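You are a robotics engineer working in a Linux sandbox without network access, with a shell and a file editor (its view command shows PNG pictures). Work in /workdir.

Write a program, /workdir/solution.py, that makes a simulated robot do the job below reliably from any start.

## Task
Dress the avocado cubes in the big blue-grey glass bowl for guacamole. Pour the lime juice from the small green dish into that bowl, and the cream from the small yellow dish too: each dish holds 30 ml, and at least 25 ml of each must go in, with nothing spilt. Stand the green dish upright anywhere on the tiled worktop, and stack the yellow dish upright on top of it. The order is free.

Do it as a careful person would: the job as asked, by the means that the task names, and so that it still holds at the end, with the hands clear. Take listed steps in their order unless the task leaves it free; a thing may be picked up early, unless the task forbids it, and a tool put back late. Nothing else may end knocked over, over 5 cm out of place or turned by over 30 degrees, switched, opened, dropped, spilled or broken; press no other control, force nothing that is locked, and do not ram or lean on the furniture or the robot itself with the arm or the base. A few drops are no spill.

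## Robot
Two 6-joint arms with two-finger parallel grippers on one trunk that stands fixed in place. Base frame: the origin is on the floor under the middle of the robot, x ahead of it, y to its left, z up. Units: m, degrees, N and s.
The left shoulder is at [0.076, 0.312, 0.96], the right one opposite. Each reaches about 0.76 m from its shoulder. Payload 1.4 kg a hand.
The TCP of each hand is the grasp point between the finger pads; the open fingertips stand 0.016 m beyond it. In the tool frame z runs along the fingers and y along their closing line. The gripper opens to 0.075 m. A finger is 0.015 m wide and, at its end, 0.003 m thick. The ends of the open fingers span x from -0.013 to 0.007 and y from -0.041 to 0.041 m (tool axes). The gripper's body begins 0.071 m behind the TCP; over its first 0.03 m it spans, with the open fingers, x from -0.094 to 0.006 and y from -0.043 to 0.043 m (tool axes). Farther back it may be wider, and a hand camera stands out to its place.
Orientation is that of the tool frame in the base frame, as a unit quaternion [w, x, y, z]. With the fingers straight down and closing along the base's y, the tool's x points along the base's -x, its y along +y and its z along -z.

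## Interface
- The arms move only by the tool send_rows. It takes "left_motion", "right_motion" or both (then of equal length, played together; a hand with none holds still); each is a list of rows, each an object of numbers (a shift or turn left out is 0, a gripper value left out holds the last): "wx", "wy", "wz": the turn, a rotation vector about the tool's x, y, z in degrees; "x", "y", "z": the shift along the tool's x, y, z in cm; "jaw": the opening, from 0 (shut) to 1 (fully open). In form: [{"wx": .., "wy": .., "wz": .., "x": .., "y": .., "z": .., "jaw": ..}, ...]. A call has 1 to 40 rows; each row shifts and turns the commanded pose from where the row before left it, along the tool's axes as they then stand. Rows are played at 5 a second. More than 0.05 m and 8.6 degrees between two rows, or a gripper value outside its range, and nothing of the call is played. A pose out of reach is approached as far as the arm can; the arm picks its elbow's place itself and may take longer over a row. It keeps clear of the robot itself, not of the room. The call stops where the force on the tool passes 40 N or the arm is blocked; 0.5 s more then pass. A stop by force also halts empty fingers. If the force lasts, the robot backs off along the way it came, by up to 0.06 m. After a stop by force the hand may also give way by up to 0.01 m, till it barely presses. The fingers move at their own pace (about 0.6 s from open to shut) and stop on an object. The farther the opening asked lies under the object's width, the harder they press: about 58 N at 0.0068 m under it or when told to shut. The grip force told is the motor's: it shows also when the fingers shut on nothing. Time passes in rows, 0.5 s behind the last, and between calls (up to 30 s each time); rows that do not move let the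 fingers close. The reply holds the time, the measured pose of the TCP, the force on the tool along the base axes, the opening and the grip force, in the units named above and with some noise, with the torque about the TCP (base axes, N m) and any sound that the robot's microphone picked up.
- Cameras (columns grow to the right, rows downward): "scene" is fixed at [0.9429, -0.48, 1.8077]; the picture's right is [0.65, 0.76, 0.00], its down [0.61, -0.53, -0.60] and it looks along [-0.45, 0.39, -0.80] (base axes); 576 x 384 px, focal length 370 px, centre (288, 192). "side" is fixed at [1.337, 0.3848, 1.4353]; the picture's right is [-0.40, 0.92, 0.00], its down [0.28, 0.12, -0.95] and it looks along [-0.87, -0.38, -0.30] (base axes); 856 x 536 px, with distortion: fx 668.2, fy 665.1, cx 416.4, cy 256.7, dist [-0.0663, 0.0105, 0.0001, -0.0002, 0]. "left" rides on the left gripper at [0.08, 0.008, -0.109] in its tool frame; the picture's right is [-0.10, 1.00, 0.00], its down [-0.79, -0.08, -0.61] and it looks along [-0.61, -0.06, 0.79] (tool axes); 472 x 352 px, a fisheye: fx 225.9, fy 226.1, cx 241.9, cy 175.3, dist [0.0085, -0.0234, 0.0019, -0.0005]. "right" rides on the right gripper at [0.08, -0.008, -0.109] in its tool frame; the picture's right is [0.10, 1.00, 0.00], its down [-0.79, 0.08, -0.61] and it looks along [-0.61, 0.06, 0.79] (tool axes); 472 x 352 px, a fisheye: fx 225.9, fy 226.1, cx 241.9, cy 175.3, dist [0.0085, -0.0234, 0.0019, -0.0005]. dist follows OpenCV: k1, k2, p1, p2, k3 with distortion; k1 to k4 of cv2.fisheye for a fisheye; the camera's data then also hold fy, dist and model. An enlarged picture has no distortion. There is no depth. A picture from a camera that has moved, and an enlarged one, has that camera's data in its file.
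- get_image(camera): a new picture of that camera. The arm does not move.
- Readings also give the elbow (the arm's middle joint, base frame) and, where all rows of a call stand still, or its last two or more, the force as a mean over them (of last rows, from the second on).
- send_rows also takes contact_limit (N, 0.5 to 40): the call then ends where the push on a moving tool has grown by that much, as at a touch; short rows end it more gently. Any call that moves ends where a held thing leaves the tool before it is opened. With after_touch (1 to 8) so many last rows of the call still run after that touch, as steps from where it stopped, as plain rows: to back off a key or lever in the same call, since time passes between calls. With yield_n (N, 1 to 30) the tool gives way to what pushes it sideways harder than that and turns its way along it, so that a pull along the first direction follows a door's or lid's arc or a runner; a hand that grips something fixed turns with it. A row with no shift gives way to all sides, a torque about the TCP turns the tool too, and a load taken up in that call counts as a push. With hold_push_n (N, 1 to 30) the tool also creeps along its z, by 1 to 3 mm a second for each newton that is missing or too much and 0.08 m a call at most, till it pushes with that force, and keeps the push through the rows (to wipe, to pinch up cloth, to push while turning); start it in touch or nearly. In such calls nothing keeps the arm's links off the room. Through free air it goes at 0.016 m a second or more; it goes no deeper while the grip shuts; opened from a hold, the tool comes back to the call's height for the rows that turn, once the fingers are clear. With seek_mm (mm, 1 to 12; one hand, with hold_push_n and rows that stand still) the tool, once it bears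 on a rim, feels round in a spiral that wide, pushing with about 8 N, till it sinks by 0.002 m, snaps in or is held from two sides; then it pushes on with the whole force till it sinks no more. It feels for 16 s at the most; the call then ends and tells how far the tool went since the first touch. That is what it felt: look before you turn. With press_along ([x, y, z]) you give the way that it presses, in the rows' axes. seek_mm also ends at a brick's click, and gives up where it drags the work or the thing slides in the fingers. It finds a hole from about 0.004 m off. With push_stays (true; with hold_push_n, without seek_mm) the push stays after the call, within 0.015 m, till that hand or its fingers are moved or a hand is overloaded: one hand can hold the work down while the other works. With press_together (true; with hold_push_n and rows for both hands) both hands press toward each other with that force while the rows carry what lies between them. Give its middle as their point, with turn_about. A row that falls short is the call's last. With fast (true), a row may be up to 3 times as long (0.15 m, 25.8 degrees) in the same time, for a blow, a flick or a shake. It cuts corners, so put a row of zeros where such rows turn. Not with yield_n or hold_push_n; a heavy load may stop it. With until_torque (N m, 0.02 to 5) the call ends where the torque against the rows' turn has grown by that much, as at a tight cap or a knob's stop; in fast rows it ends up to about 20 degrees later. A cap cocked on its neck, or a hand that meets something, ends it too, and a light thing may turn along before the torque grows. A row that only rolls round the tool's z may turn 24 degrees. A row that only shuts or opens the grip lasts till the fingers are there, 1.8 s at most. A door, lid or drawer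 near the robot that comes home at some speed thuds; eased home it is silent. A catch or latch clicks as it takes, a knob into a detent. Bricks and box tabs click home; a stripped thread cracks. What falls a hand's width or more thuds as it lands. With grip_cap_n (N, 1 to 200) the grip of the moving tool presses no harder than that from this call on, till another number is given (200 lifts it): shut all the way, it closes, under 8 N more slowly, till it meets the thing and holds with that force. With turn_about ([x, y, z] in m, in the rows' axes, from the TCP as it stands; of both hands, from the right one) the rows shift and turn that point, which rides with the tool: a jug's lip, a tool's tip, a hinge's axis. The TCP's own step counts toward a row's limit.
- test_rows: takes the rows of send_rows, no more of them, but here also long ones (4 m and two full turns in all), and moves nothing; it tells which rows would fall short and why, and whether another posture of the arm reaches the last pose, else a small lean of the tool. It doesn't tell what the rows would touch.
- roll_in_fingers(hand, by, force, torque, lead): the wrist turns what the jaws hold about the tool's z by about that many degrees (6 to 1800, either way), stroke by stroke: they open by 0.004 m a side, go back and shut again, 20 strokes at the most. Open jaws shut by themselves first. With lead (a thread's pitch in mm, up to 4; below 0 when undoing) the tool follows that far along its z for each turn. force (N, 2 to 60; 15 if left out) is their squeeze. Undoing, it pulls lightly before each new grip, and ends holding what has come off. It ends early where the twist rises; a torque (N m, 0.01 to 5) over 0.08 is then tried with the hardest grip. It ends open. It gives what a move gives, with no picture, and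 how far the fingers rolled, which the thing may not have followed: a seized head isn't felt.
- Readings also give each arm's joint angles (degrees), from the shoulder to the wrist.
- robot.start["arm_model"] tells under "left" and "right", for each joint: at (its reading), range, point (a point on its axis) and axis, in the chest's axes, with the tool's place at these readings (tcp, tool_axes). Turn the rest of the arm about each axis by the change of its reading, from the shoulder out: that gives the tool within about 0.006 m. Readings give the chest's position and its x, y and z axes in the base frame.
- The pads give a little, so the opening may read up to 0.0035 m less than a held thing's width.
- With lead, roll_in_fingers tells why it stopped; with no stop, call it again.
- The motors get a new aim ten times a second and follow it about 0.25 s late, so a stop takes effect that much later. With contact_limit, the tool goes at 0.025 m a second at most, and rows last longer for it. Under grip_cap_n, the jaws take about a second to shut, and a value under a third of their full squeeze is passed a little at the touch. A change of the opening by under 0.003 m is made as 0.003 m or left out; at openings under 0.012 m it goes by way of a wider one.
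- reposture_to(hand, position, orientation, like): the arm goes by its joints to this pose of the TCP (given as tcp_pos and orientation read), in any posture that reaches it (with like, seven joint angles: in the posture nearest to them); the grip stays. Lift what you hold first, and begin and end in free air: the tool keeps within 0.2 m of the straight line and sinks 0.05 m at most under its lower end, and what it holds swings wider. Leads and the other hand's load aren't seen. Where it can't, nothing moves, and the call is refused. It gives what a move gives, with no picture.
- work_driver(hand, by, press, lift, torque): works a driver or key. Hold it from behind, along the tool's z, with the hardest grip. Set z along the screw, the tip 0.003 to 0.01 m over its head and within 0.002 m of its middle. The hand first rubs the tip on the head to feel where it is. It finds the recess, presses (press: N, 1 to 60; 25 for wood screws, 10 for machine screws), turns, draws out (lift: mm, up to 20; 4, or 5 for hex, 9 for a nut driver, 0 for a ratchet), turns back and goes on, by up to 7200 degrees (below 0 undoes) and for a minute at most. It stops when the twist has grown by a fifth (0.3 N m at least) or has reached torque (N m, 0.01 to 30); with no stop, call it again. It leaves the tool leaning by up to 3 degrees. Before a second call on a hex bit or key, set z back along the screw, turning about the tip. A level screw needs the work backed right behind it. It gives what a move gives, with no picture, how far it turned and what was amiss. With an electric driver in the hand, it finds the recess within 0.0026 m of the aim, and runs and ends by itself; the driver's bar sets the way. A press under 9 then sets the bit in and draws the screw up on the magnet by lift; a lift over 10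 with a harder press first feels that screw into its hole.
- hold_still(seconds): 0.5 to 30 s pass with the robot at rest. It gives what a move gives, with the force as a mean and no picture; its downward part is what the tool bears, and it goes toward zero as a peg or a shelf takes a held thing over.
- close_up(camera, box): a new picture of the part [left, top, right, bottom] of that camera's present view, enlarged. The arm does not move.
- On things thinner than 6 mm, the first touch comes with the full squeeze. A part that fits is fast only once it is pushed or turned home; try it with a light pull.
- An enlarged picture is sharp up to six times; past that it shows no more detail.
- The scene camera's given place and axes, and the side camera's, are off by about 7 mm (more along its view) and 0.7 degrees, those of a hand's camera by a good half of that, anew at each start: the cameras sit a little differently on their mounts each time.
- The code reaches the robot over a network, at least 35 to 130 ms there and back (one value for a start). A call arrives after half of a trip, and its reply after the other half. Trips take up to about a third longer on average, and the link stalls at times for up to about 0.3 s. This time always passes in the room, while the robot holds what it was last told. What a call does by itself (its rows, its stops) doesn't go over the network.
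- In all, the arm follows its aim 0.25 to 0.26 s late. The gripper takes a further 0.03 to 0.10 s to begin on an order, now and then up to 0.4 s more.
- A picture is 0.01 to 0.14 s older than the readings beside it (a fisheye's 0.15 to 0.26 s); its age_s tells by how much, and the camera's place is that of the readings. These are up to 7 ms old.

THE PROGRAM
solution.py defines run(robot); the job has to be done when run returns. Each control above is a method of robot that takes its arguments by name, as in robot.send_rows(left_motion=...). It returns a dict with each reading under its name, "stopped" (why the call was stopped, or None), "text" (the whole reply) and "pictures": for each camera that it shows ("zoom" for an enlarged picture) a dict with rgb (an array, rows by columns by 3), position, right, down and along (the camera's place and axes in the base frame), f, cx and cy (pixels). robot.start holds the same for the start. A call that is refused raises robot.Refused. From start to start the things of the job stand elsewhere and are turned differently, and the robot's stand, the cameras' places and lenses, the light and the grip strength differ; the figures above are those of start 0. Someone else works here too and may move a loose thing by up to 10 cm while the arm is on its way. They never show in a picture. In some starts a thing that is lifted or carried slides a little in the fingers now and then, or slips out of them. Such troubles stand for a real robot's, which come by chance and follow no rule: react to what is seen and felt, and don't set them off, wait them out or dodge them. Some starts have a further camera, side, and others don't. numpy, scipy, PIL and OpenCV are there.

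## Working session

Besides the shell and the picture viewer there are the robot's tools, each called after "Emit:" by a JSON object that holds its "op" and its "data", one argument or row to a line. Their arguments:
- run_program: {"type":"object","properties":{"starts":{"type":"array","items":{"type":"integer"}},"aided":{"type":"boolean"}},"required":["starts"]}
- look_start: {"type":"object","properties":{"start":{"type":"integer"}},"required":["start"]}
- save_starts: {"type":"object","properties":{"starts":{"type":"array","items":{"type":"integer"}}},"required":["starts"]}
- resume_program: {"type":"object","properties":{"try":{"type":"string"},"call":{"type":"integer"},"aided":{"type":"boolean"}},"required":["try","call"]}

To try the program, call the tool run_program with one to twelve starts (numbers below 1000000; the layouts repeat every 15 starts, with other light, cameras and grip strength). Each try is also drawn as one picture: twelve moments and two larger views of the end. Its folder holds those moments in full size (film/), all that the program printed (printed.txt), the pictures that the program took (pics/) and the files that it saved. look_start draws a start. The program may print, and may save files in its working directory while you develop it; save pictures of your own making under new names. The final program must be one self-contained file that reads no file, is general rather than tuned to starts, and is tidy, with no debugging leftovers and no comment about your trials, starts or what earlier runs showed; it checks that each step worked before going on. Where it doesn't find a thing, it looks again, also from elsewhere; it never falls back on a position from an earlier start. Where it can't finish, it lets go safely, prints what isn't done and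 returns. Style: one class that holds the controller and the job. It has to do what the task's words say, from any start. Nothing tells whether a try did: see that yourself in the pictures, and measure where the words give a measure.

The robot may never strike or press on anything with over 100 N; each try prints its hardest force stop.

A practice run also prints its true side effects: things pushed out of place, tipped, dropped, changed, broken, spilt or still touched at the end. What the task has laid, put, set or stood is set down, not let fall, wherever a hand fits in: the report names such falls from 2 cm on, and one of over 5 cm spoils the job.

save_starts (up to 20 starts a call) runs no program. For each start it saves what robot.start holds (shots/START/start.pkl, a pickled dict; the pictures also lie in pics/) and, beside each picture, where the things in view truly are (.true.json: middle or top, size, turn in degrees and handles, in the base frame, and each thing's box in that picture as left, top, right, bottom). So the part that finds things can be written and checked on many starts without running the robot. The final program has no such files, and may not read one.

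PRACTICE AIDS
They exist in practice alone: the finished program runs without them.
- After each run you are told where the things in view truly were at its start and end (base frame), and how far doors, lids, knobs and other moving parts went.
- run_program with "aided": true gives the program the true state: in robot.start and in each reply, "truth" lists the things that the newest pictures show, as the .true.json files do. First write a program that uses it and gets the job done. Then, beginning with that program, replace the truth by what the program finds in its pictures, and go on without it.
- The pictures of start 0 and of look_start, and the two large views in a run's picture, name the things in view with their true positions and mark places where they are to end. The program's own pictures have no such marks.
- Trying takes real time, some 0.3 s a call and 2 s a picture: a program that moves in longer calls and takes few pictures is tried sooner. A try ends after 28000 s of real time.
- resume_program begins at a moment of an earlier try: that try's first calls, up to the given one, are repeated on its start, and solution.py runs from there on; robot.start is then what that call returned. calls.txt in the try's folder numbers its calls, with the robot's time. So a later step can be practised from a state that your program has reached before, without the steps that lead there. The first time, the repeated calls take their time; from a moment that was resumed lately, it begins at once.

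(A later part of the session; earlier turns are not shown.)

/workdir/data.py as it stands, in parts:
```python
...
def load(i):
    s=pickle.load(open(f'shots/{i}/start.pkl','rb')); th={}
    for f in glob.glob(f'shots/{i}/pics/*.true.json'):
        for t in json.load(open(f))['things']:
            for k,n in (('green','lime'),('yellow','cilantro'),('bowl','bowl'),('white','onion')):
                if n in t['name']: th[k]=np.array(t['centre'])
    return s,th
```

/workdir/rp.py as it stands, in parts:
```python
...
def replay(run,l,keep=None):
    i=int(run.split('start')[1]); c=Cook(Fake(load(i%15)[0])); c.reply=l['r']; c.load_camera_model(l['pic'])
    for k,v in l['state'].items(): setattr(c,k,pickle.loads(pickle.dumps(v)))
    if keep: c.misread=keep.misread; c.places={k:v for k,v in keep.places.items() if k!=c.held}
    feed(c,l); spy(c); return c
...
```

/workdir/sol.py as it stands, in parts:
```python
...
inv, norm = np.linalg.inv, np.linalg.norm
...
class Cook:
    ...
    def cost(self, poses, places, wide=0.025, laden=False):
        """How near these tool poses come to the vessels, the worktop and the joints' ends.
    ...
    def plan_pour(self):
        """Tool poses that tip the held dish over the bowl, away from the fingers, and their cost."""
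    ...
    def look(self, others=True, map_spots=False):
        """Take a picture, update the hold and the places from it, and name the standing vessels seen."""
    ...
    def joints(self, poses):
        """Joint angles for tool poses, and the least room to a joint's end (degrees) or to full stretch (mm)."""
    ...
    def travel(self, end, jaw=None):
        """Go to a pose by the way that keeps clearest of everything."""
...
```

Emit:
{"op": "run_program", "data": {
  "starts": [2,3,4,5,7,9,10,11,12,13,14],
  "aided": true
}}

```text
start 2: the program ran to its end; ended at 189 s after 109 calls; force stops 0; side effects: none; picture: runs/013_start2/film.png
truly, at the start (base frame, m): dish of lime juice middle [0.665, -0.222, 0.933], turned 98.0 degrees; blue glass mixing bowl middle [0.543, -0.031, 0.964], turned 90.0 degrees; tiled worktop top [0.88, -0.23, 0.91], turned 90.0 degrees; dish of chopped cilantro middle [0.633, -0.343, 0.933], turned -98.0 degrees; scored avocado cube middle [0.42, 0.396, 0.955], turned 12.0 degrees; scored avocado cube middle [0.421, 0.366, 0.956], turned 12.0 degrees; scored avocado cube middle [0.443, 0.401, 0.953], turned 12.0 degrees; part-spooned avocado half middle [0.443, 0.387, 0.954], turned 12.0 degrees; steel tablespoon middle [0.395, -0.047, 0.918], turned -84.0 degrees; scored avocado cube middle [0.411, 0.328, 0.954], turned 2.0 degrees; scored avocado cube middle [0.442, 0.369, 0.955], turned 12.0 degrees; scored avocado cube middle [0.459, 0.448, 0.952], turned -5.0 degrees; scored avocado cube middle [0.462, 0.47, 0.95], turned -5.0 degrees; scored avocado cube middle [0.407, 0.297, 0.955], turned 2.0 degrees; avocado cube middle [0.53, -0.085, 0.923], turned 87.0 degrees; scored avocado cube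 middle [0.437, 0.328, 0.952], turned 2.0 degrees
truly, at the end (base frame, m): dish of lime juice middle [0.624, -0.204, 0.933], turned 123.0 degrees; blue glass mixing bowl middle [0.543, -0.031, 0.964], turned 90.0 degrees; tiled worktop top [0.88, -0.23, 0.91], turned 90.0 degrees; dish of chopped cilantro middle [0.629, -0.202, 0.979], turned -95.0 degrees; scored avocado cube middle [0.42, 0.396, 0.955], turned 12.0 degrees; scored avocado cube middle [0.421, 0.366, 0.956], turned 12.0 degrees; scored avocado cube middle [0.443, 0.401, 0.953], turned 12.0 degrees; part-spooned avocado half middle [0.443, 0.387, 0.954], turned 12.0 degrees; scored avocado cube middle [0.411, 0.328, 0.954], turned 2.0 degrees; scored avocado cube middle [0.442, 0.369, 0.955], turned 12.0 degrees; scored avocado cube middle [0.459, 0.448, 0.952], turned -5.0 degrees; scored avocado cube middle [0.462, 0.47, 0.95], turned -5.0 degrees; scored avocado cube middle [0.407, 0.297, 0.955], turned 2.0 degrees; scored avocado cube middle [0.437, 0.328, 0.952], turned 2.0 degrees; scored avocado cube middle [0.481, 0.445, 0.952], turned -5.0 degrees; small avocado half middle [0.482, 0.459, 0.95], turned -5.0 degrees
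Done: both dishes are poured, and the yellow one stands on the green one.

start 3: the program ran to its end; ended at 204 s after 112 calls; force stops 0; side effects: none; picture: runs/013_start3/film.png
truly, at the start (base frame, m): dish of lime juice middle [0.582, -0.324, 0.933], turned 118.0 degrees; blue glass mixing bowl middle [0.543, -0.131, 0.964], turned 90.0 degrees; tiled worktop top [0.88, -0.33, 0.91], turned 90.0 degrees; dish of chopped cilantro middle [0.655, -0.458, 0.933], turned 0.0 degrees; steel tablespoon middle [0.395, -0.147, 0.918], turned -84.0 degrees; scored avocado cube middle [0.42, 0.296, 0.955], turned 12.0 degrees; scored avocado cube middle [0.421, 0.266, 0.956], turned 12.0 degrees; scored avocado cube middle [0.443, 0.301, 0.953], turned 12.0 degrees; scored avocado cube middle [0.459, 0.348, 0.952], turned -5.0 degrees; part-spooned avocado half middle [0.443, 0.287, 0.954], turned 12.0 degrees; scored avocado cube middle [0.442, 0.269, 0.955], turned 12.0 degrees; small avocado half middle [0.482, 0.359, 0.95], turned -5.0 degrees; scored avocado cube middle [0.483, 0.371, 0.949], turned -5.0 degrees; scored avocado cube middle [0.411, 0.228, 0.954], turned 2.0 degrees; scored avocado cube middle [0.437, 0.228, 0.952], turned 2.0 degrees; scored avocado cube middle [0.407, 0.197, 0.955], turned 2.0 degrees
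truly, at the end (base frame, m): dish of lime juice middle [0.56, -0.352, 0.933], turned 113.0 degrees; blue glass mixing bowl middle [0.543, -0.131, 0.964], turned 90.0 degrees; tiled worktop top [0.88, -0.33, 0.91], turned 90.0 degrees; dish of chopped cilantro middle [0.567, -0.35, 0.979], turned 6.0 degrees; scored avocado cube middle [0.42, 0.296, 0.955], turned 12.0 degrees; scored avocado cube middle [0.421, 0.266, 0.956], turned 12.0 degrees; scored avocado cube middle [0.443, 0.301, 0.953], turned 12.0 degrees; scored avocado cube middle [0.459, 0.348, 0.952], turned -5.0 degrees; part-spooned avocado half middle [0.443, 0.287, 0.954], turned 12.0 degrees; scored avocado cube middle [0.442, 0.269, 0.955], turned 12.0 degrees; small avocado half middle [0.482, 0.359, 0.95], turned -5.0 degrees; scored avocado cube middle [0.483, 0.371, 0.949], turned -5.0 degrees; scored avocado cube middle [0.411, 0.228, 0.954], turned 2.0 degrees; scored avocado cube middle [0.504, 0.369, 0.951], turned -5.0 degrees; scored avocado cube middle [0.437, 0.228, 0.952], turned 2.0 degrees; scored avocado cube middle [0.407, 0.197, 0.955], turned 2.0 degrees
Setback: the green vessel is not in sight
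Done: both dishes are poured, and the yellow one stands on the green one.

start 4: the program ran to its end; ended at 183 s after 99 calls; force stops 0; side effects: none; picture: runs/013_start4/film.png
truly, at the start (base frame, m): dish of lime juice middle [0.6, -0.18, 0.933], turned 90.0 degrees; blue glass mixing bowl middle [0.543, 0.019, 0.964], turned 90.0 degrees; tiled worktop top [0.88, -0.18, 0.91], turned 90.0 degrees; dish of chopped cilantro middle [0.671, -0.295, 0.933], turned -76.0 degrees; scored avocado cube middle [0.42, 0.446, 0.955], turned 12.0 degrees; scored avocado cube middle [0.421, 0.416, 0.956], turned 12.0 degrees; scored avocado cube middle [0.411, 0.378, 0.954], turned 2.0 degrees; scored avocado cube middle [0.407, 0.347, 0.955], turned 2.0 degrees; part-spooned avocado half middle [0.443, 0.437, 0.954], turned 12.0 degrees; scored avocado cube middle [0.443, 0.451, 0.953], turned 12.0 degrees; scored avocado cube middle [0.442, 0.419, 0.955], turned 12.0 degrees; part-spooned avocado half middle [0.433, 0.363, 0.953], turned 2.0 degrees; scored avocado cube middle [0.437, 0.378, 0.952], turned 2.0 degrees; scored avocado cube middle [0.431, 0.347, 0.954], turned 2.0 degrees; scored avocado cube middle [0.459, 0.498, 0.952], turned -5.0 degrees; scored avocado cube middle [0.462, 0.52, 0.95], turned -5.0 degrees
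truly, at the end (base frame, m): dish of lime juice middle [0.537, -0.204, 0.933], turned 88.0 degrees; blue glass mixing bowl middle [0.543, 0.019, 0.964], turned 90.0 degrees; tiled worktop top [0.88, -0.18, 0.91], turned 90.0 degrees; dish of chopped cilantro middle [0.541, -0.202, 0.979], turned -58.0 degrees; scored avocado cube middle [0.42, 0.446, 0.955], turned 12.0 degrees; scored avocado cube middle [0.421, 0.416, 0.956], turned 12.0 degrees; scored avocado cube middle [0.411, 0.378, 0.954], turned 2.0 degrees; scored avocado cube middle [0.407, 0.347, 0.955], turned 2.0 degrees; part-spooned avocado half middle [0.443, 0.437, 0.954], turned 12.0 degrees; scored avocado cube middle [0.443, 0.451, 0.953], turned 12.0 degrees; scored avocado cube middle [0.442, 0.419, 0.955], turned 12.0 degrees; part-spooned avocado half middle [0.433, 0.363, 0.953], turned 2.0 degrees; scored avocado cube middle [0.437, 0.378, 0.952], turned 2.0 degrees; scored avocado cube middle [0.431, 0.347, 0.954], turned 2.0 degrees; scored avocado cube middle [0.459, 0.498, 0.952], turned -5.0 degrees; scored avocado cube middle [0.462, 0.52, 0.95], turned -5.0 degrees
Done: both dishes are poured, and the yellow one stands on the green one.

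start 5: the program ran to its end; ended at 182 s after 98 calls; force stops 0; side effects: none; picture: runs/013_start5/film.png
truly, at the start (base frame, m): dish of lime juice middle [0.6, -0.23, 0.933], turned 90.0 degrees; blue glass mixing bowl middle [0.543, -0.031, 0.964], turned 90.0 degrees; tiled worktop top [0.88, -0.23, 0.91], turned 90.0 degrees; dish of chopped cilantro middle [0.726, -0.286, 0.933], turned 114.0 degrees; scored avocado cube middle [0.42, 0.396, 0.955], turned 12.0 degrees; scored avocado cube middle [0.421, 0.366, 0.956], turned 12.0 degrees; scored avocado cube middle [0.443, 0.401, 0.953], turned 12.0 degrees; part-spooned avocado half middle [0.443, 0.387, 0.954], turned 12.0 degrees; scored avocado cube middle [0.411, 0.328, 0.954], turned 2.0 degrees; scored avocado cube middle [0.442, 0.369, 0.955], turned 12.0 degrees; scored avocado cube middle [0.459, 0.448, 0.952], turned -5.0 degrees; steel tablespoon middle [0.395, -0.047, 0.918], turned -84.0 degrees; scored avocado cube middle [0.462, 0.47, 0.95], turned -5.0 degrees; scored avocado cube middle [0.407, 0.297, 0.955], turned 2.0 degrees; scored avocado cube middle [0.437, 0.328, 0.952], turned 2.0 degrees; part-spooned avocado half middle [0.433, 0.313, 0.953], turned 2.0 degrees
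truly, at the end (base frame, m): dish of lime juice middle [0.557, -0.25, 0.933], turned 85.0 degrees; blue glass mixing bowl middle [0.543, -0.031, 0.964], turned 90.0 degrees; tiled worktop top [0.88, -0.23, 0.91], turned 90.0 degrees; dish of chopped cilantro middle [0.56, -0.248, 0.979], turned 114.0 degrees; scored avocado cube middle [0.42, 0.396, 0.955], turned 12.0 degrees; scored avocado cube middle [0.421, 0.366, 0.956], turned 12.0 degrees; scored avocado cube middle [0.443, 0.401, 0.953], turned 12.0 degrees; part-spooned avocado half middle [0.443, 0.387, 0.954], turned 12.0 degrees; scored avocado cube middle [0.411, 0.328, 0.954], turned 2.0 degrees; scored avocado cube middle [0.442, 0.369, 0.955], turned 12.0 degrees; scored avocado cube middle [0.459, 0.448, 0.952], turned -5.0 degrees; scored avocado cube middle [0.462, 0.47, 0.95], turned -5.0 degrees; scored avocado cube middle [0.407, 0.297, 0.955], turned 2.0 degrees; scored avocado cube middle [0.437, 0.328, 0.952], turned 2.0 degrees; part-spooned avocado half middle [0.433, 0.313, 0.953], turned 2.0 degrees; scored avocado cube middle [0.481, 0.445, 0.952], turned -5.0 degrees
Done: both dishes are poured, and the yellow one stands on the green one.

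start 7: the program ran to its end; ended at 219 s after 121 calls; force stops 0; side effects: none; picture: runs/013_start7/film.png
truly, at the start (base frame, m): dish of lime juice middle [0.586, -0.392, 0.933], turned -92.0 degrees; blue glass mixing bowl middle [0.543, -0.131, 0.964], turned 90.0 degrees; tiled worktop top [0.88, -0.33, 0.91], turned 90.0 degrees; dish of chopped cilantro middle [0.729, -0.376, 0.933], turned -34.0 degrees; steel tablespoon middle [0.395, -0.147, 0.918], turned -84.0 degrees; scored avocado cube middle [0.42, 0.296, 0.955], turned 12.0 degrees; scored avocado cube middle [0.421, 0.266, 0.956], turned 12.0 degrees; scored avocado cube middle [0.443, 0.301, 0.953], turned 12.0 degrees; scored avocado cube middle [0.459, 0.348, 0.952], turned -5.0 degrees; scored avocado cube middle [0.462, 0.37, 0.95], turned -5.0 degrees; part-spooned avocado half middle [0.443, 0.287, 0.954], turned 12.0 degrees; scored avocado cube middle [0.442, 0.269, 0.955], turned 12.0 degrees; small avocado half middle [0.482, 0.359, 0.95], turned -5.0 degrees; scored avocado cube middle [0.483, 0.371, 0.949], turned -5.0 degrees; scored avocado cube middle [0.481, 0.345, 0.952], turned -5.0 degrees; scored avocado cube middle [0.411, 0.228, 0.954], turned 2.0 degrees
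truly, at the end (base frame, m): dish of lime juice middle [0.574, -0.432, 0.933], turned -102.0 degrees; blue glass mixing bowl middle [0.543, -0.131, 0.964], turned 90.0 degrees; tiled worktop top [0.88, -0.33, 0.91], turned 90.0 degrees; dish of chopped cilantro middle [0.577, -0.432, 0.979], turned -35.0 degrees; scored avocado cube middle [0.42, 0.296, 0.955], turned 12.0 degrees; scored avocado cube middle [0.421, 0.266, 0.956], turned 12.0 degrees; scored avocado cube middle [0.443, 0.301, 0.953], turned 12.0 degrees; scored avocado cube middle [0.459, 0.348, 0.952], turned -5.0 degrees; scored avocado cube middle [0.462, 0.37, 0.95], turned -5.0 degrees; part-spooned avocado half middle [0.443, 0.287, 0.954], turned 12.0 degrees; scored avocado cube middle [0.442, 0.269, 0.955], turned 12.0 degrees; small avocado half middle [0.482, 0.359, 0.95], turned -5.0 degrees; scored avocado cube middle [0.483, 0.371, 0.949], turned -5.0 degrees; scored avocado cube middle [0.481, 0.345, 0.952], turned -5.0 degrees; scored avocado cube middle [0.411, 0.228, 0.954], turned 2.0 degrees; scored avocado cube middle [0.504, 0.369, 0.951], turned -5.0 degrees
Setback: the green dish is not in the fingers
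Done: both dishes are poured, and the yellow one stands on the green one.

start 9: the program ran to its end; ended at 182 s after 102 calls; force stops 0; side effects: none; picture: runs/013_start9/film.png
truly, at the start (base frame, m): dish of lime juice middle [0.628, -0.33, 0.933], turned 178.0 degrees; blue glass mixing bowl middle [0.543, -0.131, 0.964], turned 90.0 degrees; tiled worktop top [0.88, -0.33, 0.91], turned 90.0 degrees; dish of chopped cilantro middle [0.646, -0.442, 0.933], turned 77.0 degrees; steel tablespoon middle [0.395, -0.147, 0.918], turned -84.0 degrees; avocado cube middle [0.493, -0.162, 0.928], turned 97.0 degrees; avocado cube middle [0.513, -0.166, 0.923], turned 88.0 degrees; avocado cube middle [0.53, -0.185, 0.923], turned 87.0 degrees; scored avocado cube middle [0.462, 0.37, 0.95], turned -5.0 degrees; scored avocado cube middle [0.42, 0.296, 0.955], turned 12.0 degrees; scored avocado cube middle [0.459, 0.348, 0.952], turned -5.0 degrees; avocado cube middle [0.525, -0.152, 0.935], turned 115.0 degrees; avocado cube middle [0.514, -0.133, 0.936], turned 93.0 degrees; scored avocado cube middle [0.443, 0.301, 0.953], turned 12.0 degrees; scored avocado cube middle [0.421, 0.266, 0.956], turned 12.0 degrees; avocado cube middle [0.554, -0.198, 0.935], turned 92.0 degrees
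truly, at the end (base frame, m): dish of lime juice middle [0.596, -0.329, 0.933], turned -157.0 degrees; blue glass mixing bowl middle [0.543, -0.131, 0.964], turned 90.0 degrees; tiled worktop top [0.88, -0.33, 0.91], turned 90.0 degrees; dish of chopped cilantro middle [0.605, -0.33, 0.979], turned 68.0 degrees; steel tablespoon middle [0.395, -0.147, 0.918], turned -84.0 degrees; scored avocado cube middle [0.462, 0.37, 0.95], turned -5.0 degrees; scored avocado cube middle [0.42, 0.296, 0.955], turned 12.0 degrees; scored avocado cube middle [0.459, 0.348, 0.952], turned -5.0 degrees; scored avocado cube middle [0.443, 0.301, 0.953], turned 12.0 degrees; scored avocado cube middle [0.421, 0.266, 0.956], turned 12.0 degrees; scored avocado cube middle [0.483, 0.371, 0.949], turned -5.0 degrees; small avocado half middle [0.482, 0.359, 0.95], turned -5.0 degrees; scored avocado cube middle [0.481, 0.345, 0.952], turned -5.0 degrees; part-spooned avocado half middle [0.443, 0.287, 0.954], turned 12.0 degrees; avocado cube middle [0.493, -0.161, 0.927], turned 98.0 degrees; scored avocado cube middle [0.442, 0.269, 0.955], turned 12.0 degrees
Done: both dishes are poured, and the yellow one stands on the green one.

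start 10: the program ran to its end; ended at 186 s after 103 calls; force stops 0; side effects: none; picture: runs/013_start10/film.png
truly, at the start (base frame, m): dish of lime juice middle [0.6, -0.23, 0.933], turned 90.0 degrees; blue glass mixing bowl middle [0.543, -0.031, 0.964], turned 90.0 degrees; dish of chopped cilantro middle [0.671, -0.345, 0.933], turned 17.0 degrees; scored avocado cube middle [0.42, 0.396, 0.955], turned 12.0 degrees; scored avocado cube middle [0.421, 0.366, 0.956], turned 12.0 degrees; steel tablespoon middle [0.395, -0.047, 0.918], turned -84.0 degrees; scored avocado cube middle [0.443, 0.401, 0.953], turned 12.0 degrees; part-spooned avocado half middle [0.443, 0.387, 0.954], turned 12.0 degrees; scored avocado cube middle [0.459, 0.448, 0.952], turned -5.0 degrees; scored avocado cube middle [0.442, 0.369, 0.955], turned 12.0 degrees; scored avocado cube middle [0.411, 0.328, 0.954], turned 2.0 degrees; scored avocado cube middle [0.462, 0.47, 0.95], turned -5.0 degrees; avocado cube middle [0.53, -0.085, 0.923], turned 87.0 degrees; scored avocado cube middle [0.407, 0.297, 0.955], turned 2.0 degrees; avocado cube middle [0.554, -0.098, 0.935], turned 92.0 degrees; avocado cube middle [0.493, -0.062, 0.928], turned 97.0 degrees
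truly, at the end (base frame, m): dish of lime juice middle [0.586, -0.242, 0.933], turned 86.0 degrees; blue glass mixing bowl middle [0.543, -0.031, 0.964], turned 90.0 degrees; dish of chopped cilantro middle [0.594, -0.241, 0.979], turned 22.0 degrees; scored avocado cube middle [0.42, 0.396, 0.955], turned 12.0 degrees; scored avocado cube middle [0.421, 0.366, 0.956], turned 12.0 degrees; scored avocado cube middle [0.443, 0.401, 0.953], turned 12.0 degrees; part-spooned avocado half middle [0.443, 0.387, 0.954], turned 12.0 degrees; scored avocado cube middle [0.459, 0.448, 0.952], turned -5.0 degrees; scored avocado cube middle [0.442, 0.369, 0.955], turned 12.0 degrees; scored avocado cube middle [0.411, 0.328, 0.954], turned 2.0 degrees; scored avocado cube middle [0.462, 0.47, 0.95], turned -5.0 degrees; scored avocado cube middle [0.407, 0.297, 0.955], turned 2.0 degrees; scored avocado cube middle [0.481, 0.445, 0.952], turned -5.0 degrees; small avocado half middle [0.482, 0.459, 0.95], turned -5.0 degrees; scored avocado cube middle [0.437, 0.328, 0.952], turned 2.0 degrees; scored avocado cube middle [0.483, 0.471, 0.949], turned -5.0 degrees
Done: both dishes are poured, and the yellow one stands on the green one.

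start 11: the program ran to its end; ended at 174 s after 99 calls; force stops 0; side effects: none; picture: runs/013_start11/film.png
truly, at the start (base frame, m): dish of lime juice middle [0.6, -0.23, 0.933], turned 90.0 degrees; blue glass mixing bowl middle [0.543, -0.031, 0.964], turned 90.0 degrees; tiled worktop top [0.88, -0.23, 0.91], turned 90.0 degrees; dish of chopped cilantro middle [0.661, -0.338, 0.933], turned -176.0 degrees; scored avocado cube middle [0.42, 0.396, 0.955], turned 12.0 degrees; scored avocado cube middle [0.421, 0.366, 0.956], turned 12.0 degrees; scored avocado cube middle [0.443, 0.401, 0.953], turned 12.0 degrees; part-spooned avocado half middle [0.443, 0.387, 0.954], turned 12.0 degrees; scored avocado cube middle [0.411, 0.328, 0.954], turned 2.0 degrees; scored avocado cube middle [0.442, 0.369, 0.955], turned 12.0 degrees; scored avocado cube middle [0.459, 0.448, 0.952], turned -5.0 degrees; scored avocado cube middle [0.462, 0.47, 0.95], turned -5.0 degrees; steel tablespoon middle [0.395, -0.047, 0.918], turned -84.0 degrees; scored avocado cube middle [0.407, 0.297, 0.955], turned 2.0 degrees; scored avocado cube middle [0.437, 0.328, 0.952], turned 2.0 degrees; part-spooned avocado half middle [0.433, 0.313, 0.953], turned 2.0 degrees
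truly, at the end (base frame, m): dish of lime juice middle [0.558, -0.245, 0.933], turned 95.0 degrees; blue glass mixing bowl middle [0.543, -0.031, 0.964], turned 90.0 degrees; tiled worktop top [0.88, -0.23, 0.91], turned 90.0 degrees; dish of chopped cilantro middle [0.562, -0.245, 0.979], turned -179.0 degrees; scored avocado cube middle [0.42, 0.396, 0.955], turned 12.0 degrees; scored avocado cube middle [0.421, 0.366, 0.956], turned 12.0 degrees; scored avocado cube middle [0.443, 0.401, 0.953], turned 12.0 degrees; part-spooned avocado half middle [0.443, 0.387, 0.954], turned 12.0 degrees; scored avocado cube middle [0.411, 0.328, 0.954], turned 2.0 degrees; scored avocado cube middle [0.442, 0.369, 0.955], turned 12.0 degrees; scored avocado cube middle [0.459, 0.448, 0.952], turned -5.0 degrees; scored avocado cube middle [0.462, 0.47, 0.95], turned -5.0 degrees; scored avocado cube middle [0.407, 0.297, 0.955], turned 2.0 degrees; scored avocado cube middle [0.437, 0.328, 0.952], turned 2.0 degrees; part-spooned avocado half middle [0.433, 0.313, 0.953], turned 2.0 degrees; scored avocado cube middle [0.481, 0.445, 0.952], turned -5.0 degrees
Done: both dishes are poured, and the yellow one stands on the green one.

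start 12: the program ran to its end; ended at 190 s after 107 calls; force stops 0; side effects: none; picture: runs/013_start12/film.png
truly, at the start (base frame, m): dish of lime juice middle [0.633, -0.329, 0.933], turned -1.0 degrees; blue glass mixing bowl middle [0.543, -0.131, 0.964], turned 90.0 degrees; tiled worktop top [0.88, -0.33, 0.91], turned 90.0 degrees; dish of chopped cilantro middle [0.712, -0.441, 0.933], turned -100.0 degrees; steel tablespoon middle [0.395, -0.147, 0.918], turned -84.0 degrees; scored avocado cube middle [0.42, 0.296, 0.955], turned 12.0 degrees; scored avocado cube middle [0.421, 0.266, 0.956], turned 12.0 degrees; scored avocado cube middle [0.443, 0.301, 0.953], turned 12.0 degrees; scored avocado cube middle [0.459, 0.348, 0.952], turned -5.0 degrees; scored avocado cube middle [0.462, 0.37, 0.95], turned -5.0 degrees; part-spooned avocado half middle [0.443, 0.287, 0.954], turned 12.0 degrees; scored avocado cube middle [0.442, 0.269, 0.955], turned 12.0 degrees; small avocado half middle [0.482, 0.359, 0.95], turned -5.0 degrees; scored avocado cube middle [0.483, 0.371, 0.949], turned -5.0 degrees; scored avocado cube middle [0.481, 0.345, 0.952], turned -5.0 degrees; scored avocado cube middle [0.411, 0.228, 0.954], turned 2.0 degrees
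truly, at the end (base frame, m): dish of lime juice middle [0.602, -0.351, 0.933], turned -14.0 degrees; blue glass mixing bowl middle [0.543, -0.131, 0.964], turned 90.0 degrees; tiled worktop top [0.88, -0.33, 0.91], turned 90.0 degrees; dish of chopped cilantro middle [0.607, -0.353, 0.979], turned -95.0 degrees; scored avocado cube middle [0.42, 0.296, 0.955], turned 12.0 degrees; scored avocado cube middle [0.421, 0.266, 0.956], turned 12.0 degrees; scored avocado cube middle [0.443, 0.301, 0.953], turned 12.0 degrees; scored avocado cube middle [0.459, 0.348, 0.952], turned -5.0 degrees; scored avocado cube middle [0.462, 0.37, 0.95], turned -5.0 degrees; part-spooned avocado half middle [0.443, 0.287, 0.954], turned 12.0 degrees; scored avocado cube middle [0.442, 0.269, 0.955], turned 12.0 degrees; small avocado half middle [0.482, 0.359, 0.95], turned -5.0 degrees; scored avocado cube middle [0.483, 0.371, 0.949], turned -5.0 degrees; scored avocado cube middle [0.481, 0.345, 0.952], turned -5.0 degrees; scored avocado cube middle [0.411, 0.228, 0.954], turned 2.0 degrees; scored avocado cube middle [0.504, 0.369, 0.951], turned -5.0 degrees
Done: both dishes are poured, and the yellow one stands on the green one.

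start 13: the program ran to its end; ended at 174 s after 98 calls; force stops 0; side effects: none; picture: runs/013_start13/film.png
truly, at the start (base frame, m): dish of lime juice middle [0.55, -0.38, 0.933], turned 90.0 degrees; blue glass mixing bowl middle [0.493, -0.181, 0.964], turned 90.0 degrees; tiled worktop top [0.83, -0.38, 0.91], turned 90.0 degrees; dish of chopped cilantro middle [0.681, -0.434, 0.933], turned 139.0 degrees; scored avocado cube middle [0.37, 0.246, 0.955], turned 12.0 degrees; scored avocado cube middle [0.371, 0.216, 0.956], turned 12.0 degrees; scored avocado cube middle [0.393, 0.251, 0.953], turned 12.0 degrees; scored avocado cube middle [0.409, 0.298, 0.952], turned -5.0 degrees; scored avocado cube middle [0.412, 0.32, 0.95], turned -5.0 degrees; part-spooned avocado half middle [0.393, 0.237, 0.954], turned 12.0 degrees; scored avocado cube middle [0.392, 0.219, 0.955], turned 12.0 degrees; scored avocado cube middle [0.431, 0.295, 0.952], turned -5.0 degrees; small avocado half middle [0.432, 0.309, 0.95], turned -5.0 degrees; scored avocado cube middle [0.433, 0.321, 0.949], turned -5.0 degrees; scored avocado cube middle [0.361, 0.178, 0.954], turned 2.0 degrees; scored avocado cube middle [0.453, 0.299, 0.952], turned -5.0 degrees
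truly, at the end (base frame, m): dish of lime juice middle [0.532, -0.403, 0.933], turned 84.0 degrees; blue glass mixing bowl middle [0.493, -0.181, 0.964], turned 90.0 degrees; tiled worktop top [0.83, -0.38, 0.91], turned 90.0 degrees; dish of chopped cilantro middle [0.536, -0.404, 0.979], turned 118.0 degrees; scored avocado cube middle [0.37, 0.246, 0.955], turned 12.0 degrees; scored avocado cube middle [0.371, 0.216, 0.956], turned 12.0 degrees; scored avocado cube middle [0.393, 0.251, 0.953], turned 12.0 degrees; scored avocado cube middle [0.409, 0.298, 0.952], turned -5.0 degrees; scored avocado cube middle [0.412, 0.32, 0.95], turned -5.0 degrees; part-spooned avocado half middle [0.393, 0.237, 0.954], turned 12.0 degrees; scored avocado cube middle [0.392, 0.219, 0.955], turned 12.0 degrees; scored avocado cube middle [0.431, 0.295, 0.952], turned -5.0 degrees; small avocado half middle [0.432, 0.309, 0.95], turned -5.0 degrees; scored avocado cube middle [0.433, 0.321, 0.949], turned -5.0 degrees; scored avocado cube middle [0.361, 0.178, 0.954], turned 2.0 degrees; scored avocado cube middle [0.453, 0.299, 0.952], turned -5.0 degrees
Done: both dishes are poured, and the yellow one stands on the green one.

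start 14: the program ran to its end; ended at 201 s after 110 calls; force stops 0; side effects: juice dish tipped; cube was pushed out of place; cube was pushed out of place; cube was pushed out of place; cube was pushed out of place; cube was pushed out of place; picture: runs/013_start14/film.png
truly, at the start (base frame, m): dish of lime juice middle [0.6, -0.23, 0.933], turned 90.0 degrees; blue glass mixing bowl middle [0.543, -0.031, 0.964], turned 90.0 degrees; tiled worktop top [0.88, -0.23, 0.91], turned 90.0 degrees; dish of chopped cilantro middle [0.581, -0.351, 0.933], turned 172.0 degrees; scored avocado cube middle [0.42, 0.396, 0.955], turned 12.0 degrees; scored avocado cube middle [0.421, 0.366, 0.956], turned 12.0 degrees; scored avocado cube middle [0.443, 0.401, 0.953], turned 12.0 degrees; part-spooned avocado half middle [0.443, 0.387, 0.954], turned 12.0 degrees; scored avocado cube middle [0.411, 0.328, 0.954], turned 2.0 degrees; scored avocado cube middle [0.442, 0.369, 0.955], turned 12.0 degrees; scored avocado cube middle [0.459, 0.448, 0.952], turned -5.0 degrees; steel tablespoon middle [0.395, -0.047, 0.918], turned -84.0 degrees; scored avocado cube middle [0.462, 0.47, 0.95], turned -5.0 degrees; scored avocado cube middle [0.407, 0.297, 0.955], turned 2.0 degrees; scored avocado cube middle [0.437, 0.328, 0.952], turned 2.0 degrees; avocado cube middle [0.53, -0.085, 0.923], turned 87.0 degrees
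truly, at the end (base frame, m): dish of lime juice middle [0.537, -0.092, 0.971], turned 157.0 degrees; blue glass mixing bowl middle [0.543, -0.031, 0.964], turned 90.0 degrees; tiled worktop top [0.88, -0.23, 0.91], turned 90.0 degrees; dish of chopped cilantro middle [0.581, -0.351, 0.933], turned 172.0 degrees; scored avocado cube middle [0.42, 0.396, 0.955], turned 12.0 degrees; scored avocado cube middle [0.421, 0.366, 0.956], turned 12.0 degrees; scored avocado cube middle [0.443, 0.401, 0.953], turned 12.0 degrees; part-spooned avocado half middle [0.443, 0.387, 0.954], turned 12.0 degrees; scored avocado cube middle [0.411, 0.328, 0.954], turned 2.0 degrees; scored avocado cube middle [0.442, 0.369, 0.955], turned 12.0 degrees; scored avocado cube middle [0.459, 0.448, 0.952], turned -5.0 degrees; scored avocado cube middle [0.462, 0.47, 0.95], turned -5.0 degrees; scored avocado cube middle [0.407, 0.297, 0.955], turned 2.0 degrees; scored avocado cube middle [0.437, 0.328, 0.952], turned 2.0 degrees; scored avocado cube middle [0.481, 0.445, 0.952], turned -5.0 degrees; part-spooned avocado half middle [0.433, 0.313, 0.953], turned 2.0 degrees
Setback: the green dish is not in the fingers
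Setback: cannot find: green
Setback: cannot find: green
Setback: cannot find: green
Setback: cannot find: green
Setback: cannot find: green
Not done: pouring the green dish, pouring the yellow dish, stacking the yellow dish on the green one
```

```bash
cd /workdir; python sm.py 013; grep -n -B22 -A3 "left the tool" runs/013_start14/trace.txt | cut -c1-200
```

```text
013_start2 | pour t103@[ -8 -19 132], g lean 54>55, down z0.935 t3, MOVED:y#77[6 2 1], pour t104@[-10 -16 133], y lean 56>56, down z0.980 t2, END [ 5  2 46] at [ 0.624 -0.204] | BIG w#35:730/0.73 w#38:733/0.75
013_start3 | MOVED:g#19[5 1 1], pour t109@[-16 -26 131], g lean 56>57, down z0.935 t3, pour t108@[  2  33 125], y lean 55>36, down z0.979 t2, END [ 7  2 46] at [ 0.56  -0.352] | BIG b#18:25/0.91 w#57:103/0.72 w#73:314/0.81 g#73:61/0.94 b#76:36/0.88
013_start4 | pour t102@[ -5 -18 119], g lean 55>55, down z0.935 t3, MOVED:y#67[ 4 -1  1], pour t103@[-30 -36 122], y lean 55>55, down z0.980 t3, END [ 4  2 46] at [ 0.537 -0.204] | BIG b#39:28/0.92 w#39:284/0.73 y#39:25/0.99 w#62:410/0.80 w#70:367/0.75
013_start5 | pour t103@[ -2  -9 108], g lean 54>51, down z0.933 t0, pour t102@[-19 -17 114], y lean 53>50, down z0.980 t2, END [ 3  2 46] at [ 0.557 -0.25 ] 
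013_start7 | STOP#21 ght hand): the held thing left the tool;, down z0.933 t0, pour t110@[  9 -17 127], g lean 56>56, down z0.935 t3, pour t109@[-12   5 127], y lean 57>49, down z0.979 t0, END [ 3  0 46] at [ 0.574 -0.432] | BIG b#31:25/0.73 b#92:27/0.91
013_start9 | MOVED:g#19[ 5 -1  0], pour t108@[-16 -23 120], g lean 56>51, down z0.934 t1, pour t110@[ -2 -15 132], y lean 55>40, down z0.980 t1, END [ 9 -1 46] at [ 0.596 -0.329] | BIG w#57:103/0.76 w#61:211/0.73 w#75:255/0.86 w#88:122/0.72 w#91:130/0.71
013_start10 | pour t107@[-20 -20 104], g lean 56>56, down z0.936 t4, MOVED:y#67[5 2 1], pour t109@[ -2  -4 100], y lean 54>54, down z0.979 t2, END [ 8  1 46] at [ 0.586 -0.242] | BIG w#58:255/0.85 w#70:465/0.82
013_start11 | pour t109@[-25 -27 115], g lean 55>55, down z0.936 t4, pour t110@[-23 -26 110], y lean 55>55, down z0.979 t2, END [ 4  0 46] at [ 0.558 -0.245] | BIG w#55:276/0.82 w#67:518/0.83
013_start12 | pour t103@[ -8 -20 121], g lean 55>37, down z0.933 t0, pour t104@[  1 -21 123], y lean 57>44, down z0.979 t0, END [ 5 -2 46] at [ 0.602 -0.351] | BIG w#35:56/0.72 w#57:237/0.88 w#61:300/0.81 w#68:331/0.85 b#71:36/0.84 w#91:97/0.71 w#96:93/0.70
013_start13 | pour t108@[ 12  -8 118], g lean 56>47, down z0.933 t0, MOVED:y#67[5 1 0], pour t110@[ 14  -3 117], y lean 55>55, down z0.979 t3, END [ 4 -1 46] at [ 0.532 -0.403] | BIG w#58:297/0.83
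013_start14 | MOVED:g#18[ 4 -1  1], STOP#22 ight hand): the held thing left the tool, g lean 54>54, down z0.971 t54, END [  44 -259  -38] at [ 0.537 -0.092] | BIG y#50:27/0.91 y#67:27/0.91 b#70:27/0.86 w#70:109/0.82 y#84:28/0.91 w#87:111/0.97 y#101:29/0.90 w#104:114/0.98
1-#1 t2.1 get_ready/line n7 at [ 0.412 -0.302  1.01 ] err [13. -1.  0.] w 0.075  
2-#2 t4.3 get_ready/line n8 at [ 0.369 -0.3    1.139] err [-1.  0. -1.] w 0.075  
3-#5 t6.8 survey/travel n3 at [ 0.368 -0.3    1.139] err [-2.  0. -1.] w 0.075  
4-#7   LOOK survey/level g[ -8. -11.   0.] 0.96 b[ 1. -5.  0.] 0.92 y[-11. -12.   0.] 0.94 w[ 0.653 -0.488  0.933] 0.82 mis [ 0.6  4.9 -0.7] [17. -2. -2.] 
5-   PLAN plan_grasp [-1.0, -40.0, 54.5, 0.871] 0.0s
6-#8 t13.4 pick/travel n10 at [ 0.538 -0.248  1.009] err [-4.  2.  0.] w 0.0329  
7-#10   LOOK pick/level g[-15.  -4.   0.] 0.94 y[-20.  -3.   0.] 0.95 w[ 0.646 -0.491  0.933] 0.72 mis [ 3.1  3.5 -4.5] [ 16. -13.   1.] 
8-   PLAN plan_grasp [-1.0, -43.0, 54.5, 1.016] 0.0s
9-#11 t17.8 pick/home_in/line n6 at [ 0.55  -0.254  0.986] err [-1.  1.  7.] w 0.0329  
10-#12 t18.8 pick/home_in/settle n2 at [ 0.551 -0.256  0.981] err [-0. -0.  2.] w 0.0329  
11-#14   LOOK pick/home_in/level g[-12.  -3.   0.] 0.94 y[-15.  -3.   0.] 0.95 mis [ 3.   2.4 -4.5] [ 14. -13.   3.] 
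12-#15 t23.0 pick/home_in/line n6 at [ 0.563 -0.263  0.95 ] err [-0. -0.  1.] w 0.0329  
13-#17   LOOK pick/home_in/level g[-10.  -1.   0.] 0.93 y[-14.   1.   0.] 0.95 mis [ 2.5  1.8 -3.8] [ 14. -10.   5.] 
14-#18 t27.2 pick/grip n5 at [ 0.567 -0.261  0.951] err [1. 1. 3.] w 0.0078  
15-#19 t29.4 pick/rise/line n8 at [ 0.546 -0.264  0.993] err [  1.  -1. -16.] w 0.0076 g [0.583, -0.237, 0.97] t4  
16-#21   LOOK pick/level y[-14.  -3.   0.] 0.95 mis [ 3.1  2.1 -4.7] [ 16. -13.   5.] HOLD [16.5 37.5 10.8] lean 53.6 roll 4.3 e[-14.  -1.   0.]
17-   PLAN pour room 7 [  47.   29.   97.  -39.  145. -111.] tilt 110 [-0.008 -0.027  0.122] cost 0.7
18:#22 t35.7 pour/travel n21 at [ 0.55  -0.154  1.122] err [ -8. -63.  19.] w 0.0 g [0.537, -0.092, 0.971] t54 stopped in row 15 (right hand): the held thing left the tool; the commanded pose is now t
19-#23 t36.6 recover/let_go n1 at [ 0.55  -0.154  1.122] err [0. 0. 0.] w 0.0  
20-#24 t38.4 recover/let_go/grip n5 at [ 0.55  -0.154  1.122] err [0. 0. 0.] w 0.033  
21-   PLAN recover None 0.0s
```

```bash
cd /workdir && cat > hw.py <<'EOF'
import sys,glob,pickle,numpy as np
for d in sorted(glob.glob(f'runs/{sys.argv[1]}*'),key=lambda d:(d[:8],int(d.split('start')[1]))):
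    L=pickle.load(open(d+'/log.pkl','rb')); cur=None; out=[]; 
    for l in L:
        held=l['held'] if l['kind']=='move' else l['state']['held']
        if held!=cur:
            if out: print(d[9:],cur[0],side,F,' '.join(out))
            out=[]; cur=held; t0=l['r']['time']; lw=None; ll=None; F=l['r']['right_grip_force']; side=''
        if not held: continue
        w=l['r']['right_width']*1000; t=l['r']['time']-t0
        if lw is None or abs(w-lw)>0.25: out.append('%.0fs:w%.1f'%(t,w)); lw=w
        if l['kind']=='pic' and 'after' in l:
            h=l['after']['hold']; le=np.degrees(np.arctan2(-h[0,2],-h[2,2])); side='R' if h[1,3]>0 else 'L'
            dep=0.023-(np.array([0.007,0,0.016])-h[:3,3])@h[:3,2]; fw=(np.array([0.007,0,0.016])-h[:3,3])@h[:3,0]
            if ll is None or abs(le-ll)>1.5: out.append('%.0fs:[%.0f d%.0f f%.0f y%.1f]'%(t,le,dep*1000,fw*1000,np.degrees(h[1,2]))); ll=le
EOF
python hw.py 013
```

```text
start2 g R 51.2 0s:w8.4 1s:[54 d22 f11 y5.1]
start2 y R 50.9 0s:w7.6 1s:[56 d20 f9 y0.7]
start3 g R 49.2 0s:w7.1 1s:[56 d19 f9 y0.9]
start3 y L 50.4 0s:w8.4 1s:[55 d23 f11 y-3.4] 13s:w8.0 19s:w7.1 38s:w5.7 39s:[36 d20 f0 y-4.0]
start4 g R 54.3 0s:w7.9 1s:[55 d21 f10 y1.6] 42s:w7.6
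start4 y R 54.0 0s:w8.3 1s:[55 d22 f11 y3.7]
start5 g R 49.9 0s:w7.3 1s:[54 d21 f8 y1.3] 9s:[51 d21 f7 y0.7]
start5 y R 49.9 0s:w7.6 1s:[53 d23 f9 y3.5] 8s:[50 d24 f8 y3.3] 18s:w6.7
start7 g  39.6 0s:w0.0
start7 g R 51.4 0s:w8.0 1s:[56 d20 f11 y3.5]
start7 y L 51.8 0s:w8.6 1s:[57 d21 f13 y-2.2] 43s:w7.0 45s:[53 d20 f8 y-2.0] 49s:[49 d21 f7 y-1.4]
start9 g R 53.7 0s:w7.6 1s:[56 d21 f10 y1.1] 31s:w7.1 36s:[54 d21 f8 y1.3] 42s:[51 d21 f7 y0.4]
start9 y R 53.4 0s:w8.3 1s:[55 d22 f10 y3.9] 8s:w7.3 9s:[52 d19 f4 y6.0] 25s:[47 d21 f5 y3.8] 36s:w6.4 37s:[40 d20 f1 y4.0]
start10 g R 52.8 0s:w9.0 1s:[56 d22 f11 y1.2] 18s:w8.6
start10 y R 53.0 0s:w8.3 1s:[54 d22 f11 y3.6]
start11 g R 51.6 0s:w9.0 1s:[55 d24 f12 y2.6]
start11 y R 51.7 0s:w7.5 1s:[55 d21 f10 y3.4]
start12 g R 53.9 0s:w8.1 1s:[55 d22 f12 y4.2] 7s:w7.0 8s:[46 d22 f6 y4.8] 17s:w6.4 25s:[44 d21 f5 y3.6] 36s:w6.1 37s:[37 d21 f2 y3.2]
start12 y R 54.2 0s:w8.7 1s:[57 d22 f13 y3.0] 8s:w7.0 9s:[55 d19 f5 y4.4] 18s:[48 d21 f6 y3.2] 34s:w6.7 34s:[44 d21 f5 y1.8] 40s:w7.0 45s:w6.7
start13 g R 50.5 0s:w7.6 1s:[56 d20 f10 y1.8] 7s:w7.0 8s:[54 d18 f7 y1.9] 23s:w6.7 23s:[51 d19 f7 y0.3] 36s:[48 d19 f5 y0.7]
start13 y R 50.1 0s:w7.8 1s:[55 d22 f10 y1.6]
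start14 g R 54.7 0s:w7.6 1s:[54 d21 f10 y4.3] 6s:w0.0
```

View /workdir/runs/013_start14/film.png

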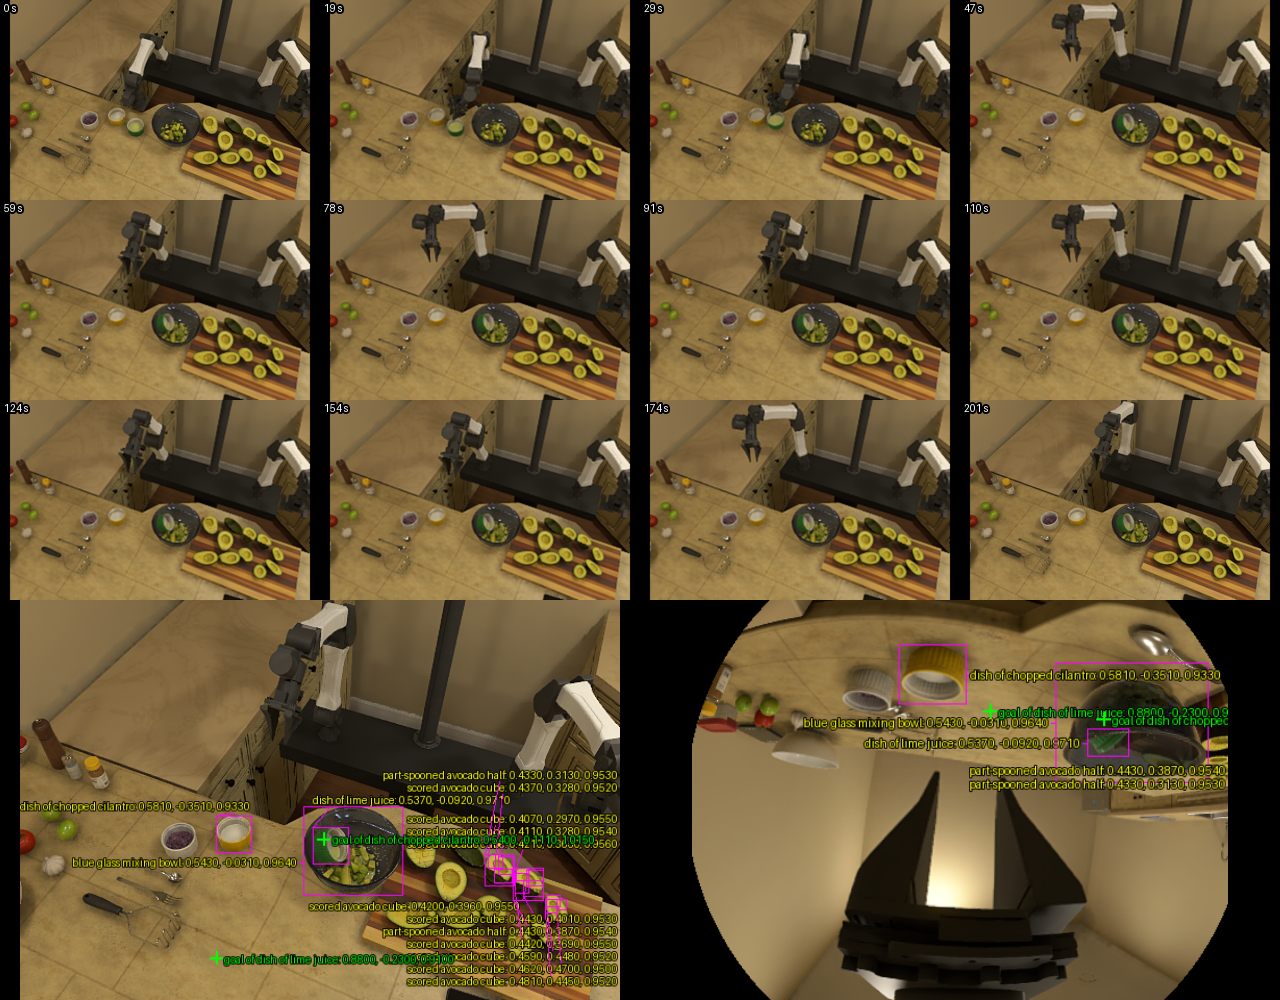

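```bash
cd /workdir && cat > t6.py <<'EOF'
from rp import *
L=pickle.load(open('runs/013_start14/log.pkl','rb')); l=[x for x in L if x['n']==21][0]
c=replay('013_start14',l); c.look(); m=[x for x in L if x['n']==19][0]; c.goal=m['goal']; c.aim=m['aim']
def follow(poses,jaw=None):
    for i,p in enumerate(poses):
        d=p@c.hold; print(i+1,d[:3,3].round(3),'bottom over rim %.0f'%((d[2,3]-0.023-1.018)*1000),c.joints(p@inv(c.misread))[0].round(), c.cost(p[None],c.places,0.04,True).round(1))
c.follow=follow; c.travel(c.plan_pour()[0][0])
r=[x for x in L if x['n']==22][0]['r']; print({k:v for k,v in r.items() if k.startswith('right')}); print(r['text'][-700:] if 'truth' not in r['text'] else [t for t in r['text'].split('\n') if not t.startswith(('left','right','truth'))])
for s in (6,7):
    L=pickle.load(open(f'runs/01{2 if s==6 else 3}_start{s}/log.pkl','rb')); r=[x for x in L if x['n']==21][0]['r']; print([t[:200] for t in r['text'].split('\n') if not t.startswith(('left','right','truth','chest'))])
EOF
python t6.py
```

```text
1 [ 0.565 -0.237  1.001] bottom over rim -40 [ 15.  21.  80.  38. 133.  44.] [0.]
2 [ 0.561 -0.238  1.016] bottom over rim -25 [ 16.  20.  77.  41. 133.  44.] [0.]
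3 [ 0.558 -0.238  1.031] bottom over rim -10 [ 16.  20.  74.  45. 134.  44.] [0.]
4 [ 0.555 -0.238  1.046] bottom over rim 5 [ 16.  20.  71.  48. 134.  45.] [0.]
5 [ 0.551 -0.238  1.061] bottom over rim 20 [ 16.  20.  67.  52. 134.  45.] [0.]
6 [ 0.548 -0.239  1.076] bottom over rim 35 [ 16.  21.  63.  56. 134.  45.] [0.]
7 [ 0.548 -0.224  1.077] bottom over rim 36 [ 16.  19.  66.  51. 130.  40.] [0.]
8 [ 0.547 -0.209  1.078] bottom over rim 37 [ 17.  17.  68.  48. 126.  35.] [0.1]
9 [ 0.547 -0.195  1.078] bottom over rim 37 [ 17.  16.  70.  45. 121.  31.] [0.2]
10 [ 0.546 -0.181  1.079] bottom over rim 38 [ 17.  16.  71.  42. 116.  27.] [0.1]
11 [ 0.545 -0.167  1.08 ] bottom over rim 39 [ 17.  15.  71.  41. 112.  24.] [0.1]
12 [ 0.544 -0.154  1.08 ] bottom over rim 39 [ 18.  15.  71.  39. 107.  20.] [0.]
13 [ 0.543 -0.141  1.081] bottom over rim 40 [ 17.  16.  70.  39. 102.  17.] [0.]
14 [ 0.542 -0.129  1.082] bottom over rim 41 [17. 17. 69. 38. 96. 14.] [0.]
15 [ 0.54  -0.117  1.082] bottom over rim 41 [17. 18. 67. 39. 91. 11.] [0.]
16 [ 0.539 -0.105  1.083] bottom over rim 42 [17. 20. 65. 39. 86.  8.] [0.]
17 [ 0.539 -0.094  1.084] bottom over rim 43 [17. 22. 62. 41. 81.  4.] [0.]
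18 [ 0.538 -0.083  1.085] bottom over rim 44 [17. 25. 58. 43. 76.  1.] [0.]
19 [ 0.537 -0.073  1.085] bottom over rim 44 [17. 28. 52. 46. 71. -2.] [0.]
20 [ 0.537 -0.063  1.086] bottom over rim 45 [17. 33. 45. 50. 66. -6.] [0.]
21 [ 0.537 -0.063  1.086] bottom over rim 45 [17. 33. 45. 50. 66. -6.] [0.]
{'right_tcp_pos': [0.5522, -0.1432, 1.1404], 'right_orientation': [0.484, -0.032, 0.868, 0.109], 'right_force': [0.8, 0.3, 0.7], 'right_torque': [0.0, -0.01, 0.01], 'right_width': 0.0, 'right_grip_force': 42.3, 'right_joint angles': [17.4, 16.3, 0.0, 67.5, 36.7, 92.3, 11.9], 'right_elbow': [0.15, -0.2719, 1.213], "right joints allow a turn about the tool's z of": [100.0, -130.0]}
ft_width: 0.075
left_grip_force: 0.0
left_joint angles: [-36.2, 1.4, 0.0, 90.8, 87.6, 89.8, -35.9]
left_elbow: [0.0808, 0.3159, 1.224]
right_tcp_pos: [0.5522, -0.1432, 1.1404]
right_orientation: [0.484, -0.032, 0.868, 0.109]
right_force: [0.8, 0.3, 0.7]
right_torque: [0.0, -0.01, 0.01]
right_width: 0.0
right_grip_force: 42.3
right_joint angles: [17.4, 16.3, 0.0, 67.5, 36.7, 92.3, 11.9]
right_elbow: [0.15, -0.2719, 1.213]
right joints allow a turn about the tool's z of: [100.0, -130.0]
chest position: [-0.0001, 0.0001, 0.9601]
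chest axes: [[1.0, 0.0, 0.0], [0.0, 1.0, 0.0], [0.0, 0.0, 1.0]]
stopped in row 15 (right hand): the held thing left the tool; the commanded pose is now the measured one
['time: 32.0', 'stopped in row 8 (right hand): the held thing left the tool; the commanded pose is now the measured one']
['time: 31.4', 'stopped in row 7 (right hand): the held thing left the tool; the commanded pose is now the measured one']
```

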